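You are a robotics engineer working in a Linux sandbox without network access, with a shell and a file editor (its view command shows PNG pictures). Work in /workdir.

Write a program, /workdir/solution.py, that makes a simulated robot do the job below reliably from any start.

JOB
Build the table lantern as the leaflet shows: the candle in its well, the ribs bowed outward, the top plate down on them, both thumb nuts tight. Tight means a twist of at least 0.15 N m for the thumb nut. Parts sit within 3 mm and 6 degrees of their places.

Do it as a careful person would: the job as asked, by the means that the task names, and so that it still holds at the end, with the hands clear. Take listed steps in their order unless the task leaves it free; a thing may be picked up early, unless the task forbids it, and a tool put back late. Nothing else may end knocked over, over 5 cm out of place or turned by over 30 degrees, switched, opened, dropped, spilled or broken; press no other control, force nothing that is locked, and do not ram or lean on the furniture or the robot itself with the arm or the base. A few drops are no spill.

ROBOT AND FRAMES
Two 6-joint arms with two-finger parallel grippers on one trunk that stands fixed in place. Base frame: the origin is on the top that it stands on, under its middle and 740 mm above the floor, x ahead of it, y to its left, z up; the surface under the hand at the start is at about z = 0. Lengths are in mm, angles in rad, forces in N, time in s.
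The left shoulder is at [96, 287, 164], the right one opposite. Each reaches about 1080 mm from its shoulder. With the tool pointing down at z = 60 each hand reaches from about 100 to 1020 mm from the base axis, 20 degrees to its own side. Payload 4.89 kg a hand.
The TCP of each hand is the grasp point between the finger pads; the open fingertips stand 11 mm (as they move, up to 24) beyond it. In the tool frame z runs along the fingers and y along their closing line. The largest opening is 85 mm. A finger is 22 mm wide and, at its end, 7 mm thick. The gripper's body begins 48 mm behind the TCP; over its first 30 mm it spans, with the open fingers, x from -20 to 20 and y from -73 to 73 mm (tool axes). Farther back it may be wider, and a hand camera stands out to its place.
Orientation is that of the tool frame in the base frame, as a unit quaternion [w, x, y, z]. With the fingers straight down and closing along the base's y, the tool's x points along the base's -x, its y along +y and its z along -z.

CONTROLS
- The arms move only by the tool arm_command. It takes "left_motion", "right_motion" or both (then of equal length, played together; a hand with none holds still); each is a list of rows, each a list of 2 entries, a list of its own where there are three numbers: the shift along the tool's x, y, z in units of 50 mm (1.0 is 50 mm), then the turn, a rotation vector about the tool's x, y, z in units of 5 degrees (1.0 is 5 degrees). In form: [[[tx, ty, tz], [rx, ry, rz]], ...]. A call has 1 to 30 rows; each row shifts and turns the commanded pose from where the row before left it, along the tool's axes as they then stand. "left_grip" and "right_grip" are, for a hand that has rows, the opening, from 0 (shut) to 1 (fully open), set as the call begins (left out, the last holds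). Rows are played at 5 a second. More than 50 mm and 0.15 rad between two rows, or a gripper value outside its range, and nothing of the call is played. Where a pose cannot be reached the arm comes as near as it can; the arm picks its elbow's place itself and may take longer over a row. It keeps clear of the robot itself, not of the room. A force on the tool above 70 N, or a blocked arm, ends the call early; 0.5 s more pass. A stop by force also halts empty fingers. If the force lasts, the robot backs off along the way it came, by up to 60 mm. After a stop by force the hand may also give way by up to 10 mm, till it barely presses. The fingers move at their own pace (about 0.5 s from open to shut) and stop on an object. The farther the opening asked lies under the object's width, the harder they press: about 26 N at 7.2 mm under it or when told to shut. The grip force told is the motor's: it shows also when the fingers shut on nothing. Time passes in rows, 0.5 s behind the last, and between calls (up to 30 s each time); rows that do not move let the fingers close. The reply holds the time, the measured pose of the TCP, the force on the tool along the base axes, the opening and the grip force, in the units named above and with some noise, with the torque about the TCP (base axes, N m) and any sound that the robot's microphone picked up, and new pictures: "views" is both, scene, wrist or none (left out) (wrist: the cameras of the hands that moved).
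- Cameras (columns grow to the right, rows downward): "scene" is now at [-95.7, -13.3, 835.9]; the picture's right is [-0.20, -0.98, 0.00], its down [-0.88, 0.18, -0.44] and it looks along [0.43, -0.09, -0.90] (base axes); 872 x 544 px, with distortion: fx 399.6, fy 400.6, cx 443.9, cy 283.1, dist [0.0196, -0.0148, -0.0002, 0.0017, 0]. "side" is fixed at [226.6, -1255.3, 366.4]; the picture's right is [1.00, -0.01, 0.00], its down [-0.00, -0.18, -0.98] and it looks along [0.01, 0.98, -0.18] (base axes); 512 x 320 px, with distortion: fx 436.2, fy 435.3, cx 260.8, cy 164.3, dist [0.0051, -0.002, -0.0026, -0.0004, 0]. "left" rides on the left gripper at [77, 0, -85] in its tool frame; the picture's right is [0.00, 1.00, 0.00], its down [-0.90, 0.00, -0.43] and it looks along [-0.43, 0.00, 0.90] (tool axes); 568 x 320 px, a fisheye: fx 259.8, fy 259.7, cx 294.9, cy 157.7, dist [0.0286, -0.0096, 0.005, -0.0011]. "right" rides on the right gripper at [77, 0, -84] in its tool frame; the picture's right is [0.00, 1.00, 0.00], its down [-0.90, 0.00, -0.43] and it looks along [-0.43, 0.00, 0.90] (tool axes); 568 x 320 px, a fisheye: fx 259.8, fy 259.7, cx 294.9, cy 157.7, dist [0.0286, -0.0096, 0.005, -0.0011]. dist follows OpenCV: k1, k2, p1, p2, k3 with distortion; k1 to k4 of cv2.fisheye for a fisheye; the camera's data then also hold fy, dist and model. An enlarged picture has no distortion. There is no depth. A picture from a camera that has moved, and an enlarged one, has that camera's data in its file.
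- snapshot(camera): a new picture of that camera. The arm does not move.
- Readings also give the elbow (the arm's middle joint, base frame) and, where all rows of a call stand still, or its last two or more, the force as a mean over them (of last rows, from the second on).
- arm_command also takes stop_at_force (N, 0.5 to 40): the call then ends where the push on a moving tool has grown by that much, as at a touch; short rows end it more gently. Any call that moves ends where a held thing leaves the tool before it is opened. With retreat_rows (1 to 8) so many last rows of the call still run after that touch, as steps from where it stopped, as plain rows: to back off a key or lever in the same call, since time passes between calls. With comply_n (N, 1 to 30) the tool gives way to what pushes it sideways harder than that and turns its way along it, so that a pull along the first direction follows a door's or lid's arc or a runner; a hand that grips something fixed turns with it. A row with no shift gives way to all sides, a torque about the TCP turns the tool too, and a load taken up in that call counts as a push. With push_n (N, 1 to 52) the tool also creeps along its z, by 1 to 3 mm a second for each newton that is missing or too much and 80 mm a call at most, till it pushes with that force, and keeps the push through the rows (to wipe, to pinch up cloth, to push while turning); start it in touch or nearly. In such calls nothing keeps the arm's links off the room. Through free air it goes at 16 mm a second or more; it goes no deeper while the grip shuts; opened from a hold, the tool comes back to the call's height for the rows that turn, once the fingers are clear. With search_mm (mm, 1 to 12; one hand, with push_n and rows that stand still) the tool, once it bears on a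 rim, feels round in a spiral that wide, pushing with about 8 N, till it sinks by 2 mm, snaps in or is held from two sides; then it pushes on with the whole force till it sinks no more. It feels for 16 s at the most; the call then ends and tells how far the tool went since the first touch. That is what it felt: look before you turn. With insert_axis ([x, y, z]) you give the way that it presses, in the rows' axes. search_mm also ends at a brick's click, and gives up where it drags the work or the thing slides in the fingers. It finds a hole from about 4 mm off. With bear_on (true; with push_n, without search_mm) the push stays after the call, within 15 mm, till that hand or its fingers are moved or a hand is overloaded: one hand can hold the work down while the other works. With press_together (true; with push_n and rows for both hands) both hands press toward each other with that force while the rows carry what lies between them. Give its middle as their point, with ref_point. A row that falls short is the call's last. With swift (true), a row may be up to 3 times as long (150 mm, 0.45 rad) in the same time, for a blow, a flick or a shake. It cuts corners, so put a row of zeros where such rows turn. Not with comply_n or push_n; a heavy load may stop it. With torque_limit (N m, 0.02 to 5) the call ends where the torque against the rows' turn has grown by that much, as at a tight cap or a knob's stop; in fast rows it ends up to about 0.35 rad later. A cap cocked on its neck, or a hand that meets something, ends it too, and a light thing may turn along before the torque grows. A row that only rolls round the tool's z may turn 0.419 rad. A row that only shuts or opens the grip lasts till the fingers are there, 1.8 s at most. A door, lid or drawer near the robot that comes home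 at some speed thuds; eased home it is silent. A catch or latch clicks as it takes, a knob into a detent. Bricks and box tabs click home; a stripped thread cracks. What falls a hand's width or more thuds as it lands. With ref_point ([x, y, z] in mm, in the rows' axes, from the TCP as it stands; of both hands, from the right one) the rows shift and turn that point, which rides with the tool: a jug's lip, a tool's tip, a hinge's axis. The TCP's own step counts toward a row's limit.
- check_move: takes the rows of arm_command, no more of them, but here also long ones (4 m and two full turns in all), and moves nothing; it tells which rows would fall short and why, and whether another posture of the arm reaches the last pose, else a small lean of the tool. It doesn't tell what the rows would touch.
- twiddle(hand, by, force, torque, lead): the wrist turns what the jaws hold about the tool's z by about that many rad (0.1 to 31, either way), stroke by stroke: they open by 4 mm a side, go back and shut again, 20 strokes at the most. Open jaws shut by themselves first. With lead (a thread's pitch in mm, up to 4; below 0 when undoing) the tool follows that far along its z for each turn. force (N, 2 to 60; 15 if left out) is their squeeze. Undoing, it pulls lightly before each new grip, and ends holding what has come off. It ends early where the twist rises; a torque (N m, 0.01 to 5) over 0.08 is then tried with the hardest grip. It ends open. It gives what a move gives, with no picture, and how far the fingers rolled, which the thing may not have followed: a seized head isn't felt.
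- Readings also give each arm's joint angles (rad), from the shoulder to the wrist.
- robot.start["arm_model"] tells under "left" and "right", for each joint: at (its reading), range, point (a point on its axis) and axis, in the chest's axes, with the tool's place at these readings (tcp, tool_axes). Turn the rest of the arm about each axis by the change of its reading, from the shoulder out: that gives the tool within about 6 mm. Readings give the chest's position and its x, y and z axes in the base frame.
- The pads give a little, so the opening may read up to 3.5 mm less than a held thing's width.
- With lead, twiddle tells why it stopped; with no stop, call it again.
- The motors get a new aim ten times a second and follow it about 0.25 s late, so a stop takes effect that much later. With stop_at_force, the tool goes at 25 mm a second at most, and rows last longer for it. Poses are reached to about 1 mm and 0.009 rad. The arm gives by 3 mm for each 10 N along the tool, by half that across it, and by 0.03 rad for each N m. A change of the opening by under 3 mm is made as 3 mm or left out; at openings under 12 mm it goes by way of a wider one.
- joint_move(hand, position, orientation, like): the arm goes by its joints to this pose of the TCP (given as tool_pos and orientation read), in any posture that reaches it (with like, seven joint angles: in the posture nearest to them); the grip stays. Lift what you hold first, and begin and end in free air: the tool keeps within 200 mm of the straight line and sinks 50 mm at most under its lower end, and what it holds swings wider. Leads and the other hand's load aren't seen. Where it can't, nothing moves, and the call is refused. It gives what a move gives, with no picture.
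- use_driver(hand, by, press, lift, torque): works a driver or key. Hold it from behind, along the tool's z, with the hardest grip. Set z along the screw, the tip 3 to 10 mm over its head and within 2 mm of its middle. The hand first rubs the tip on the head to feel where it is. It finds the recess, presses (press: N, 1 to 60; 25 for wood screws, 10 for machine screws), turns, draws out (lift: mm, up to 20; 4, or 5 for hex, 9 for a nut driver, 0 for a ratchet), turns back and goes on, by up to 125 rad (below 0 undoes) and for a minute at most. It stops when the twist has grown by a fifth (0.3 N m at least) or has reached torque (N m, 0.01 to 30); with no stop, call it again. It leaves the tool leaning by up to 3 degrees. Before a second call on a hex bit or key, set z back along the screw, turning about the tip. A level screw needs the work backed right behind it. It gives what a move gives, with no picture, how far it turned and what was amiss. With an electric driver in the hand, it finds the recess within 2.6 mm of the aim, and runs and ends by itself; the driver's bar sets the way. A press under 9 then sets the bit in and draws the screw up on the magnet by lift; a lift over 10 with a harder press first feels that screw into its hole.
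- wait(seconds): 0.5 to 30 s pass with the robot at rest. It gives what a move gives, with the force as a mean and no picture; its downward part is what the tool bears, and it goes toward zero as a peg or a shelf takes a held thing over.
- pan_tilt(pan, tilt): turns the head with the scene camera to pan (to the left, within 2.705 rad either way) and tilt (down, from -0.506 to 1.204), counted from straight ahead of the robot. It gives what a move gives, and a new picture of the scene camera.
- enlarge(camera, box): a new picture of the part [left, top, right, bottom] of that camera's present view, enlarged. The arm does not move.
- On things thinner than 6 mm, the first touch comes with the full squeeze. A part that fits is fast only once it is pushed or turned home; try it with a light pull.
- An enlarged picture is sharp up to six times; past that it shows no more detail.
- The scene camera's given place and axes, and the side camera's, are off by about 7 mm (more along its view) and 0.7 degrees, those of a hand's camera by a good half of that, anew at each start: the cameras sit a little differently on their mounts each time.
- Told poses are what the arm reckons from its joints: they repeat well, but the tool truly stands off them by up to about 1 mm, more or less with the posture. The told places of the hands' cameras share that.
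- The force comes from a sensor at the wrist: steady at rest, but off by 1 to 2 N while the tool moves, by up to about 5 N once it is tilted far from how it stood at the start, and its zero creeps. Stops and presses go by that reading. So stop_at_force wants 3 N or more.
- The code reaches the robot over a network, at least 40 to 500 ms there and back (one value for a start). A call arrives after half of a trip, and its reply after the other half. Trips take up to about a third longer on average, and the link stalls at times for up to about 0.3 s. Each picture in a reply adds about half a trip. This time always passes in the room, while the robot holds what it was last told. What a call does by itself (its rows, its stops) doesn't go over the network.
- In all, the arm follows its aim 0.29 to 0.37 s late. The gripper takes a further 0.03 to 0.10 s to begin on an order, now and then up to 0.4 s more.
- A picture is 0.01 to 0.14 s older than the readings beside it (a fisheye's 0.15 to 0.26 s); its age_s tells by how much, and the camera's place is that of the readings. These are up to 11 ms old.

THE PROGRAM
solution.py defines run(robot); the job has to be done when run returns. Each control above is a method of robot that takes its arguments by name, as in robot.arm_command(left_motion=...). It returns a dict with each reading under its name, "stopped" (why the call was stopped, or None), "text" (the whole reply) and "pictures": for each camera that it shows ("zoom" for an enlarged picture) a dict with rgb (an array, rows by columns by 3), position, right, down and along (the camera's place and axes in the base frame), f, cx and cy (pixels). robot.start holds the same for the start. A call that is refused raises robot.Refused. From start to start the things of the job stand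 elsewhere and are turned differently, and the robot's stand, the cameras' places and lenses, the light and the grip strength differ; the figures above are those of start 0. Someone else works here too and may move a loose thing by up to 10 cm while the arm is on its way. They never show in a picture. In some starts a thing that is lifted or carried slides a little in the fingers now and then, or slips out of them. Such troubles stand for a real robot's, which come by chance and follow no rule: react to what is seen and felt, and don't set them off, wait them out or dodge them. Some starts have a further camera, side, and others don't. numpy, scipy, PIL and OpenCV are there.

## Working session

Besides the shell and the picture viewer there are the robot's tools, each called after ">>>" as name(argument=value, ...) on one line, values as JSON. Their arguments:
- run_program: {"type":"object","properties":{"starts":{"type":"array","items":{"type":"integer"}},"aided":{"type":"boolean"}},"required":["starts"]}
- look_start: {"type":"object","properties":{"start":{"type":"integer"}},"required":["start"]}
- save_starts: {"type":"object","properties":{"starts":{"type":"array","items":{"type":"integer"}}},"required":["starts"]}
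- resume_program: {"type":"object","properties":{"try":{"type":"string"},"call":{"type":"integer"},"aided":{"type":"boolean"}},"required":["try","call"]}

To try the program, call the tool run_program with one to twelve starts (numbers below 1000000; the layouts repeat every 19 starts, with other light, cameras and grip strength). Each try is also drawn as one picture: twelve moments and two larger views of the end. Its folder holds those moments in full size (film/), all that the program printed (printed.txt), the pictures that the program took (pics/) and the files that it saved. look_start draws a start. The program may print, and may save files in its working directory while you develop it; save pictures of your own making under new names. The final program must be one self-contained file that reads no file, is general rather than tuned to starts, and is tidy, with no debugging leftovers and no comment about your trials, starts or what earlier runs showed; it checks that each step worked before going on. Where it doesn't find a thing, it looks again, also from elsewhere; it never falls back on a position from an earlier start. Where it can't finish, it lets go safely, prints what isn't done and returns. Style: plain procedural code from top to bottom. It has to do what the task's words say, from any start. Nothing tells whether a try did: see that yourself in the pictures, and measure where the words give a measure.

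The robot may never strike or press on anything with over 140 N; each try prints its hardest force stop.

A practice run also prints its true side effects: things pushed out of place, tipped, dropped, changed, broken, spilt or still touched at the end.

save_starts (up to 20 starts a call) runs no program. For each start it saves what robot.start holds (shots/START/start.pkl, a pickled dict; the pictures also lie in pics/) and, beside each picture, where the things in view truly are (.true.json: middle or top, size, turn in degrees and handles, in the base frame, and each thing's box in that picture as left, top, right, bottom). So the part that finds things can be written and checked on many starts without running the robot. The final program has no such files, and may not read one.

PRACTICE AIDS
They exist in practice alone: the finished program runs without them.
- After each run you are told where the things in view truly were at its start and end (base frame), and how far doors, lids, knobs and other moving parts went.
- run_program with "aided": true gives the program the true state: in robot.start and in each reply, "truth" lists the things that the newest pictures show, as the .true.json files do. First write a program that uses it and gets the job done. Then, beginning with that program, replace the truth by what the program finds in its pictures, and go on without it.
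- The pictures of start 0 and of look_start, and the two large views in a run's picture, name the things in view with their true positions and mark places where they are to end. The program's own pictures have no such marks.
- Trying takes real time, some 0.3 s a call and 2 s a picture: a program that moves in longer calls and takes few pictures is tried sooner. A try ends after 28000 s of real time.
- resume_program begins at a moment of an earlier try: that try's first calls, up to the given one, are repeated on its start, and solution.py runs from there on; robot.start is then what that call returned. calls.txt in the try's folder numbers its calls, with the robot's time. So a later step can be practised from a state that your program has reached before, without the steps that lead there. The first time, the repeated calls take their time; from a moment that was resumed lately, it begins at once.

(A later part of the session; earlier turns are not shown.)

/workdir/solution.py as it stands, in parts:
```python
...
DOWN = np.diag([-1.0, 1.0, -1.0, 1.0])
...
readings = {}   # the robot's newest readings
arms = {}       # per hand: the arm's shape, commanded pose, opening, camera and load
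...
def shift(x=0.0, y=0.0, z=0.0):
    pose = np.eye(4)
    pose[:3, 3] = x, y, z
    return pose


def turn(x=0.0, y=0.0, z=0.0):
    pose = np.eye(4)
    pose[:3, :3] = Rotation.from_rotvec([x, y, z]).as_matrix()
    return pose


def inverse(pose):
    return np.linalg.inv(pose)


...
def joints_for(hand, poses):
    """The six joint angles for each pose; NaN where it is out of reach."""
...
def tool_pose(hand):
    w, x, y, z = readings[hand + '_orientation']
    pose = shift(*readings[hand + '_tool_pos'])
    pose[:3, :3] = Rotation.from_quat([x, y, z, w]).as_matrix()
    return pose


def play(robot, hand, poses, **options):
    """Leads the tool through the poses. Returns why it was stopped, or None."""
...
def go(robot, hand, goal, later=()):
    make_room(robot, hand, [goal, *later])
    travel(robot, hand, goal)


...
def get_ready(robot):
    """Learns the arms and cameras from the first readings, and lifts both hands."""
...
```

```bash
cd /workdir; cat runs/012_*/log.txt
```

```text
travel [ 0.  -0.6  0.3] [ 0.02 -0.11  0.06] [ 0.34 -0.88  0.05] [-0.11 -0.07  0.06]
 slow [ 0.1 -0.5 -0.1] [ 0.02 -0.11  0.06] [-0.11 -1.18  0.02] [-0.11 -0.07  0.06]
 slow [-0.3 -0.7  0.5] [ 0.02 -0.11  0.06] [ 0.05 -1.07  1.1 ] [-0.04 -0.17  0.06]
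joint [ 0.1 -0.1  0.1] [ 0.02 -0.11  0.06] [ 0.25 -0.49  0.54] [-0.07 -0.12 -0.  ]
clock: 15.6
left_tool_pos: [539.7, 410.3, 359.9]
left_orientation: [0.0, 0.0, 1.0, 0.0]
left_ft_force: [-0.2, 0.1, -0.7]
left_wrist_torque: [0.01, -0.05, -0.01]
left_width: 85.2
left_gripper_force: 0.1
left_joint angles: [-0.264, -0.073, 0.0, 1.607, 1.534, 1.571, -0.262]
left_elbow: [32.0, 405.0, 588.0]
right_tool_pos: [300.1, -100.0, 300.3]
right_orientation: [0.001, -0.15, 0.989, 0.0]
right_ft_force: [0.1, 0.0, -0.3]
right_wrist_torque: [-0.01, 0.04, 0.0]
right_width: 85.2
right_gripper_force: 0.0
right_joint angles: [0.586, -0.272, 0.0, 1.922, 1.653, 1.573, 0.286]
right_elbow: [-39.0, -476.9, 572.8]
chest position: [0.1, -0.1, 164.1]
chest axes: [[1.0, 0.0, 0.0], [0.0, 1.0, 0.0], [0.0, 0.0, 1.0]]
head pan, tilt: [-0.204, 1.115]
 slow 2 [-0.2  0.   0.1] [ 0.02 -0.11  0.06] [-0.43 -0.94  0.02] [-0.11 -0.07 -0.  ]
 slow 2 [-0.5 -0.5  0. ] [ 0.02 -0.11  0.06] [ 0.33 -0.44  0.55] [-0.04 -0.17 -0.  ]
 slow 1 [-0.4 -0.2 -0.2] [ 0.02 -0.11  0.06] [-0.38 -0.91 -0.17] [-0.11 -0.07 -0.  ]
 slow 1 [-0.1 -0.2 -0.3] [ 0.02 -0.11  0.06] [-0.17 -0.77 -0.81] [-0.14 -0.02  0.  ]
 slow 5 [-0.3 -0.1  0.1] [ 0.02 -0.11  0.06] [-0.16 -0.77 -0.26] [-0.14 -0.02  0.  ]
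 slow 5 [-0.3  0.  -0.1] [ 0.02 -0.11  0.06] [ 0.16 -0.56  0.26] [-0.04 -0.17 -0.  ]
 side [-0.8 -0.3 -0.1] [ 0.02 -0.11  0.06] [-0.34 -0.86  0.26] [-0.04 -0.17 -0.  ]
 3 [0.1 0.  0.3] [ 0.02 -0.11  0.06] [ 0.66 -0.19  0.36] [-0.04 -0.17 -0.  ]
 saf [ 0.4  0.3 -0.2] [ 0.02 -0.11  0.06] [ 0.67 -0.18  0.47] [-0.04 -0.17 -0.  ]
travel [ 0.4  0.2 -0.3] [-0.22 -0.13  0.06] [ 0.12  0.18 -0.12] [-0.27 -0.17  0.06]
 slow [0.3 0.1 0.2] [-0.22 -0.13  0.06] [0.29 0.4  0.65] [-0.23 -0.2   0.06]
 slow [ 0.2  0.  -0.2] [-0.22 -0.13  0.06] [-0.21 -0.25 -0.89] [-0.36 -0.1   0.06]
joint [ 0.2 -0.1  0. ] [-0.22 -0.13  0.06] [-0.03 -0.01 -0.22] [-0.32 -0.13  0.06]
 slow 2 [ 0.2  0.3 -0.2] [-0.22 -0.13  0.06] [-0.07 -0.08 -0.33] [-0.32 -0.13  0.06]
 slow 2 [0.3 0.1 0.1] [-0.22 -0.13  0.06] [0.16 0.24 0.08] [-0.27 -0.17  0.06]
 slow 1 [-0.2 -0.2  0.4] [-0.22 -0.13  0.06] [-0.34 -0.43 -0.05] [-0.32 -0.13  0.06]
 slow 1 [ 0.3 -0.4  0.1] [-0.22 -0.13  0.06] [-0.2  -0.23  0.05] [-0.27 -0.17  0.06]
 slow 5 [ 0.1 -0.2  0.4] [-0.22 -0.13  0.06] [-0.04 -0.03  0.47] [-0.27 -0.17  0.06]
 slow 5 [ 0.1 -0.1 -0.3] [-0.22 -0.13  0.06] [ 0.04  0.08 -0.2 ] [-0.27 -0.17  0.06]
 side [-0.4 -0.4 -0.4] [-0.22 -0.13  0.06] [-0.46 -0.22 -0.2 ] [-0.27 -0.17  0.06]
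 3 [-0.3  0.3  0.1] [-0.22 -0.13  0.06] [0.07 0.47 0.59] [-0.23 -0.2   0.06]
 saf [-0.2  0.7  0.2] [-0.22 -0.13  0.06] [-0.15  0.19  0.26] [-0.27 -0.17  0.06]
travel [-0.1  0.6  0.3] [ 0.1  -0.05  0.32] [0.38 0.64 0.98] [ 0.21 -0.12  0.29]
 slow [-0.2  0.5  0.3] [ 0.1  -0.05  0.32] [0.11 0.66 0.52] [ 0.22 -0.01  0.29]
 slow [-0.3  0.4  0.5] [ 0.1  -0.05  0.32] [0.07 0.66 0.68] [ 0.22 -0.01  0.29]
joint [-0.3 -0.4  0.4] [ 0.1  -0.05  0.32] [-0.15 -0.34  0.23] [ 0.22 -0.01  0.23]
 slow 2 [-0.5 -0.4 -0.2] [ 0.1  -0.05  0.32] [-0.11 -0.34 -0.08] [ 0.21 -0.07  0.23]
 slow 2 [-0.5 -0.4  0.2] [ 0.1  -0.05  0.32] [-0.36 -0.33  0.36] [ 0.22 -0.01  0.23]
 slow 1 [-0.4 -0.4  0.2] [ 0.1  -0.05  0.32] [-0.07 -0.34  0.41] [ 0.21 -0.07  0.23]
 slow 1 [-0.3 -0.4  0.1] [ 0.1  -0.05  0.32] [ 0.34 -0.36  0.64] [ 0.21 -0.12  0.23]
 slow 5 [-0.3 -0.6  0.2] [ 0.1  -0.05  0.32] [-0.11 -0.34  1.04] [ 0.21 -0.12  0.23]
 slow 5 [-0.2 -0.4 -0.3] [ 0.1  -0.05  0.32] [ 0.06 -0.35  0.4 ] [ 0.21 -0.12  0.23]
 side [ 0.2 -0.1 -0.3] [ 0.1  -0.05  0.32] [ 0.14  0.33 -0.69] [0.22 0.05 0.29]
 3 [ 0.1  0.1 -0.3] [ 0.1  -0.05  0.32] [ 0.19  0.33 -0.84] [0.22 0.05 0.29]
 saf [0.1 0.1 0. ] [ 0.1  -0.05  0.32] [0.2  0.33 0.45] [ 0.22 -0.01  0.29]
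every row is in reach
```

```bash
cd /workdir; cat > dev/e9.py <<'E'
def run(robot):
    np.set_printoptions(suppress=True, precision=1, linewidth=200)
    log = open('log.txt', 'w')
    get_ready(robot)
    h = 'right'
    P = shift(300, -100, 300) @ turn(z=0.3) @ DOWN
    go(robot, h, P)
    for tag, step in (('roll', turn(z=0.0015)), ('pitch', turn(y=0.0015)), ('y', shift(y=0.25)), ('x', shift(x=0.25))):
        print(tag, file=log)
        for way in [1] * 9 + [-1] * 13 + [1] * 4:
            g = arms[h]['aim'] @ (step if way > 0 else inverse(step))
            play(robot, h, [g, g])
            d = inverse(g) @ tool_pose(h)
            print('  ', way, (np.delete(readings[h + '_joint angles'], 2) - joints_for(h, g)[0]) * 1000, d[:3, 3], file=log)
E
cat src/p[1-4]*.py dev/e9.py > solution.py
```

```text
(no output)
```

>>> run_program(starts=[0], aided=true)

```text
start 0: the program ran to its end; ended at 161 s after 107 calls; force stops 0; side effects: none; picture: runs/013_start0/film.png
truly, at the start (base frame, mm): lantern base middle [242.0, 20.0, 78.0], turned -153.0 degrees; electric candle middle [393.0, 296.0, 35.0], turned 33.0 degrees; lantern rib middle [270.0, 226.0, 75.0], turned 90.0 degrees; lantern rib middle [315.0, 226.0, 75.0], turned 90.0 degrees; lantern rib middle [360.0, 226.0, 75.0], turned 90.0 degrees; lantern rib middle [270.0, -127.0, 75.0], turned -90.0 degrees; lantern rib middle [315.0, -127.0, 75.0], turned -90.0 degrees; lantern rib middle [360.0, -127.0, 75.0], turned -90.0 degrees; top plate middle [242.0, -310.0, 24.0], turned 177.0 degrees; thumb nut middle [170.0, 161.0, 8.0], turned -126.0 degrees; thumb nut middle [184.0, 228.0, 8.0], turned -90.0 degrees; leaflet middle [543.0, -7.0, 133.0], turned -87.0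 degrees
truly, at the end (base frame, mm): lantern base middle [242.0, 20.0, 78.0], turned -153.0 degrees; electric candle middle [393.0, 296.0, 35.0], turned 33.0 degrees; lantern rib middle [270.0, 226.0, 75.0], turned 90.0 degrees; lantern rib middle [315.0, 226.0, 75.0], turned 90.0 degrees; lantern rib middle [360.0, 226.0, 75.0], turned 90.0 degrees; lantern rib middle [270.0, -127.0, 75.0], turned -90.0 degrees; lantern rib middle [315.0, -127.0, 75.0], turned -90.0 degrees; lantern rib middle [360.0, -127.0, 75.0], turned -90.0 degrees; top plate middle [242.0, -310.0, 24.0], turned 177.0 degrees; thumb nut middle [170.0, 161.0, 8.0], turned -126.0 degrees; thumb nut middle [184.0, 228.0, 8.0], turned -90.0 degrees; leaflet middle [543.0, -7.0, 133.0], turned -87.0 degrees
```

```bash
cd /workdir; cat runs/013_*/log.txt | tr -s ' '
```

```text
roll
 1 [-1. -0.9 0.5 -0.4 2.2 -3.5] [ 0.2 -0.6 -0.3]
 1 [-1. -0.9 0.5 -0.4 2.2 -5. ] [ 0.2 -0.6 -0.3]
 1 [-1. -0.9 0.5 -0.4 2.2 -6.5] [ 0.2 -0.6 -0.3]
 1 [-1. -0.9 0.5 -0.4 2.2 1. ] [ 0.1 -0.5 -0.3]
 1 [-1. -0.9 0.5 -0.4 2.2 -0.5] [ 0.1 -0.5 -0.3]
 1 [-1. -0.9 0.5 -0.4 2.2 -2. ] [ 0.1 -0.5 -0.3]
 1 [-1. -0.9 0.5 -0.4 2.2 -3.5] [ 0.1 -0.5 -0.3]
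 1 [-1. -0.9 0.5 -0.4 2.2 -5. ] [ 0.1 -0.5 -0.3]
 1 [-1. -0.9 0.5 -0.4 2.2 -6.5] [ 0.1 -0.5 -0.3]
 -1 [-1. -0.9 0.5 -0.4 2.2 -5. ] [ 0.1 -0.5 -0.3]
 -1 [-1. -0.9 0.5 -0.4 2.2 -3.5] [ 0.1 -0.5 -0.3]
 -1 [-1. -0.9 0.5 -0.4 2.2 -2. ] [ 0.1 -0.5 -0.3]
 -1 [-1. -0.9 0.5 -0.4 2.2 -0.5] [ 0.1 -0.5 -0.3]
 -1 [-1. -0.9 0.5 -0.4 2.2 1. ] [ 0.1 -0.5 -0.3]
 -1 [-1. -0.9 0.5 -0.4 2.2 2.5] [ 0.1 -0.5 -0.3]
 -1 [-1. -0.9 0.5 -0.4 2.2 -5. ] [ 0.1 -0.5 -0.2]
 -1 [-1. -0.9 0.5 -0.4 2.2 -3.5] [ 0.2 -0.6 -0.2]
 -1 [-1. -0.9 0.5 -0.4 2.2 -2. ] [ 0.1 -0.5 -0.2]
 -1 [-1. -0.9 0.5 -0.4 2.2 -0.5] [ 0.1 -0.5 -0.3]
 -1 [-1. -0.9 0.5 -0.4 2.2 1. ] [ 0.1 -0.5 -0.2]
 -1 [-1. -0.9 0.5 -0.4 2.2 2.5] [ 0.1 -0.5 -0.2]
 -1 [-1. -0.9 0.5 -0.4 2.2 -4. ] [ 0.2 -0.5 -0.2]
 1 [-1. -0.9 0.5 -0.4 2.2 -5.5] [ 0.1 -0.5 -0.2]
 1 [-1. -0.9 0.5 -0.4 2.2 -7. ] [ 0.1 -0.5 -0.2]
 1 [-1. -0.9 0.5 -0.4 2.2 -0.5] [ 0.1 -0.5 -0.2]
 1 [-1. -0.9 0.5 -0.4 2.2 -2. ] [ 0.1 -0.5 -0.2]
pitch
 1 [-0.8 -1.6 1.4 1.2 2.6 -1.8] [ 0.1 -0.5 -0.2]
 1 [-0.5 -2.4 2.3 2.8 3. -1.5] [ 0.1 -0.5 -0.2]
 1 [-4.2 -2.1 0.2 -2.6 -3.5 -4.2] [ 0.1 -0.5 -0.2]
 1 [-4. -2.9 1.1 -1. -3.1 -4. ] [ 0.1 -0.6 -0.2]
 1 [-3.7 -3.6 2. 0.6 -2.7 -3.7] [ 0.1 -0.5 -0.2]
 1 [-3.4 -4.4 2.9 2.1 -2.3 -3.4] [ 0.1 -0.6 -0.2]
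 1 [ 0.8 0.9 -1.2 -1.3 5.1 -0.1] [ 0.1 -0.5 -0.2]
 1 [ 1.1 0.1 -0.3 0.3 3.6 0.1] [ 0.1 -0.5 -0.2]
 1 [-2.6 0.4 -3.4 -5.1 -1. -2.6] [-0. -0.5 -0.1]
 -1 [-2.9 1.1 -4.3 -6.7 -1.4 -2.9] [-0. -0.5 -0.2]
 -1 [ 0.8 0.9 -1.2 -1.3 3.1 -0.1] [-0. -0.5 -0.2]
 -1 [ 0.6 1.6 -2.1 -2.9 2.7 -0.4] [ 0. -0.4 -0.2]
 -1 [ 0.3 2.4 -3. -4.4 2.3 -0.7] [ 0.1 -0.5 -0.2]
 -1 [ 0. 3.1 -3.9 -6. 1.9 -1. ] [ 0.1 -0.5 -0.2]
 -1 [-0.2 3.9 -4.8 -7.6 1.5 -1.2] [ 0.1 -0.5 -0.2]
 -1 [-4.5 -1.4 -0.7 -2.2 -4. -4.5] [ 0.1 -0.5 -0.2]
 -1 [-4.8 -0.6 -1.6 -3.8 -4.4 -4.8] [ 0.1 -0.5 -0.1]
 -1 [-1. -0.9 0.5 1.6 0.2 -2. ] [ 0.1 -0.5 -0.1]
 -1 [-1.3 -0.1 -0.4 0. -0.2 -2.3] [ 0.1 -0.5 -0.1]
 -1 [-1.6 0.6 -1.3 -1.6 -0.6 -2.6] [ 0.1 -0.5 -0.1]
 -1 [-1.9 1.4 -2.2 -3.2 -1.1 -2.9] [ 0.1 -0.5 -0.1]
 -1 [-2.1 2.1 -3.1 -4.7 -1.5 -3.1] [ 0.1 -0.5 -0.1]
 1 [-1.9 1.4 -2.2 -3.2 -1.1 -2.9] [ 0.1 -0.5 -0.1]
 1 [-1.6 0.6 -1.3 -1.6 -0.6 -2.6] [ 0.1 -0.5 -0.1]
 1 [-1.3 -0.1 -0.4 0. -0.2 -2.3] [ 0.1 -0.5 -0.1]
 1 [-1. -0.9 0.5 1.6 0.2 -2. ] [ 0.1 -0.5 -0.1]
y
 1 [-1.7 -1.3 0.8 1.5 0.2 -2.7] [ 0.1 -0.7 -0.1]
 1 [-2.3 -1.6 1. 1.4 0.2 -3.3] [ 0.1 -1. -0.1]
 1 [-1.9 -1. 0.3 1.3 0.2 -1.9] [-0.6 -0.3 0.2]
 1 [-2.6 -1.4 0.6 1.2 0.2 -2.6] [-0.6 -0.5 0.2]
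 1 [-1.2 -1.8 0.9 1. 0.2 -1.2] [-0.1 -0.3 -0.1]
 1 [-1.9 -2.2 1.1 0.9 0.2 -1.9] [-0.2 -0.6 -0.1]
 1 [-2.5 -2.6 1.4 0.8 0.2 -2.5] [-0.2 -0.9 -0.1]
 1 [-1.1 -1. -0.3 0.7 0.2 -1.1] [-0.4 -0.3 -0.1]
 1 [-1.8 -1.4 -0. 0.6 0.2 -1.8] [-0.4 -0.5 -0.1]
 -1 [-1.1 -1. -0.3 0.7 0.2 -1.1] [-0.4 -0.3 -0.1]
 -1 [-0.5 -0.6 -0.6 0.8 0.2 -0.5] [-0.4 -0. -0.1]
 -1 [ 0.1 -0.2 -0.9 0.9 0.2 0.1] [-0.4 0.2 -0.1]
 -1 [-1.2 -1.8 0.9 1. 0.2 -1.2] [ 0.2 -0.5 0. ]
 -1 [-0.6 -1.4 0.6 1.2 0.2 -0.6] [ 0.2 -0.2 0. ]
 -1 [ 0.1 -1. 0.3 1.3 0.2 0.1] [0.2 0. 0. ]
 -1 [ 0.7 -0.6 0. 1.4 0.2 0.7] [0.2 0.3 0. ]
 -1 [ 1.3 -0.3 -0.2 1.5 0.2 1.3] [0.2 0.5 0. ]
 -1 [-0. -2.9 0.5 1.6 0.2 -0. ] [ 0.5 -0. -0.1]
 -1 [ 0.6 -2.5 0.2 1.7 0.2 0.6] [ 0.5 0.2 -0.1]
 -1 [ 1.2 -2.1 -0.1 1.8 0.2 1.2] [ 0.5 0.5 -0.1]
 -1 [ 0.9 0.3 -0.3 2. 0.2 -0.1] [-0.2 0.4 0.1]
 -1 [ 1.5 0.7 -0.6 2.1 0.2 0.5] [-0.2 0.6 0.1]
 1 [ 0.9 0.3 -0.3 2. 0.2 -0.1] [-0.2 0.4 0.1]
 1 [ 0.2 -0.1 -0.1 1.8 0.2 -0.8] [-0.2 0.1 0.1]
 1 [-0.4 -0.5 0.2 1.7 0.2 -1.4] [-0.2 -0.1 0.1]
 1 [-0. -2.9 0.5 1.6 0.2 -0. ] [ 0.6 -0.1 0.1]
x
 1 [-0.2 -2.3 0.1 1.8 0.2 -0.2] [ 0.3 -0.1 0.1]
 1 [-0.4 -1.8 -0.3 1.9 0.2 -0.4] [ 0. -0. 0.1]
 1 [-0.6 -1.3 -0.7 2.1 0.2 -0.6] [-0.2 -0.1 0.1]
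 1 [-0.8 -0.7 -1. 2.2 0.2 -0.8] [-0.5 -0. 0.1]
 1 [-1. -0.2 -1.4 2.4 0.2 -1. ] [-0.7 -0.1 0.1]
 1 [0.8 0.4 0.2 2.6 0.2 0.8] [-0.2 0.4 -0.1]
 1 [ 0.6 0.9 -0.2 2.7 0.2 0.6] [-0.5 0.4 -0.1]
 1 [ 0.5 1.4 -0.6 2.9 0.2 0.5] [-0.6 0.3 -0.1]
 1 [ 0.3 2. -0.9 3. 0.2 0.3] [-0.9 0.4 -0.1]
 -1 [ 0.5 1.4 -0.6 2.9 0.2 0.5] [-0.7 0.3 -0.1]
 -1 [ 0.6 0.9 -0.2 2.7 0.2 0.6] [-0.5 0.3 -0.1]
 -1 [0.8 0.4 0.2 2.6 0.2 0.8] [-0.3 0.4 -0.1]
 -1 [-1. -0.2 0.6 2.4 0.2 -1. ] [-0.4 0. -0.2]
 -1 [-0.8 -0.7 1. 2.2 0.2 -0.8] [-0.1 0.1 -0.2]
 -1 [-0.6 -1.3 1.3 2.1 0.2 -0.6] [ 0.2 0.1 -0.2]
 -1 [-0.4 -1.8 1.7 1.9 0.2 -0.4] [ 0.4 0.1 -0.2]
 -1 [-1.2 -0.3 0.1 1.8 0.2 -2.2] [-0.3 -0.4 0.2]
 -1 [-1. -0.9 0.5 1.6 0.2 -2. ] [-0.1 -0.4 0.2]
 -1 [ 0.1 -0.4 -0.1 1.5 0.2 0.1] [-0.4 0.3 0. ]
 -1 [ 0.3 -0.9 0.2 1.3 0.2 0.3] [-0.1 0.3 0. ]
 -1 [ 0.5 -1.5 0.6 1.1 0.2 0.5] [0.1 0.3 0. ]
 -1 [-0.3 -0. 1. 3. 0.2 -1.3] [-0.7 0. 0. ]
 1 [-0.5 0.5 0.6 3.1 0.2 -1.5] [-0.9 0. 0. ]
 1 [ 0.3 -0.9 0.2 1.3 0.2 0.3] [-0.2 0.4 0. ]
 1 [ 0.1 -0.4 -0.1 1.5 0.2 0.1] [-0.4 0.4 0. ]
 1 [-0. 0.1 -0.5 1.6 0.2 -0. ] [-0.7 0.4 0. ]
```

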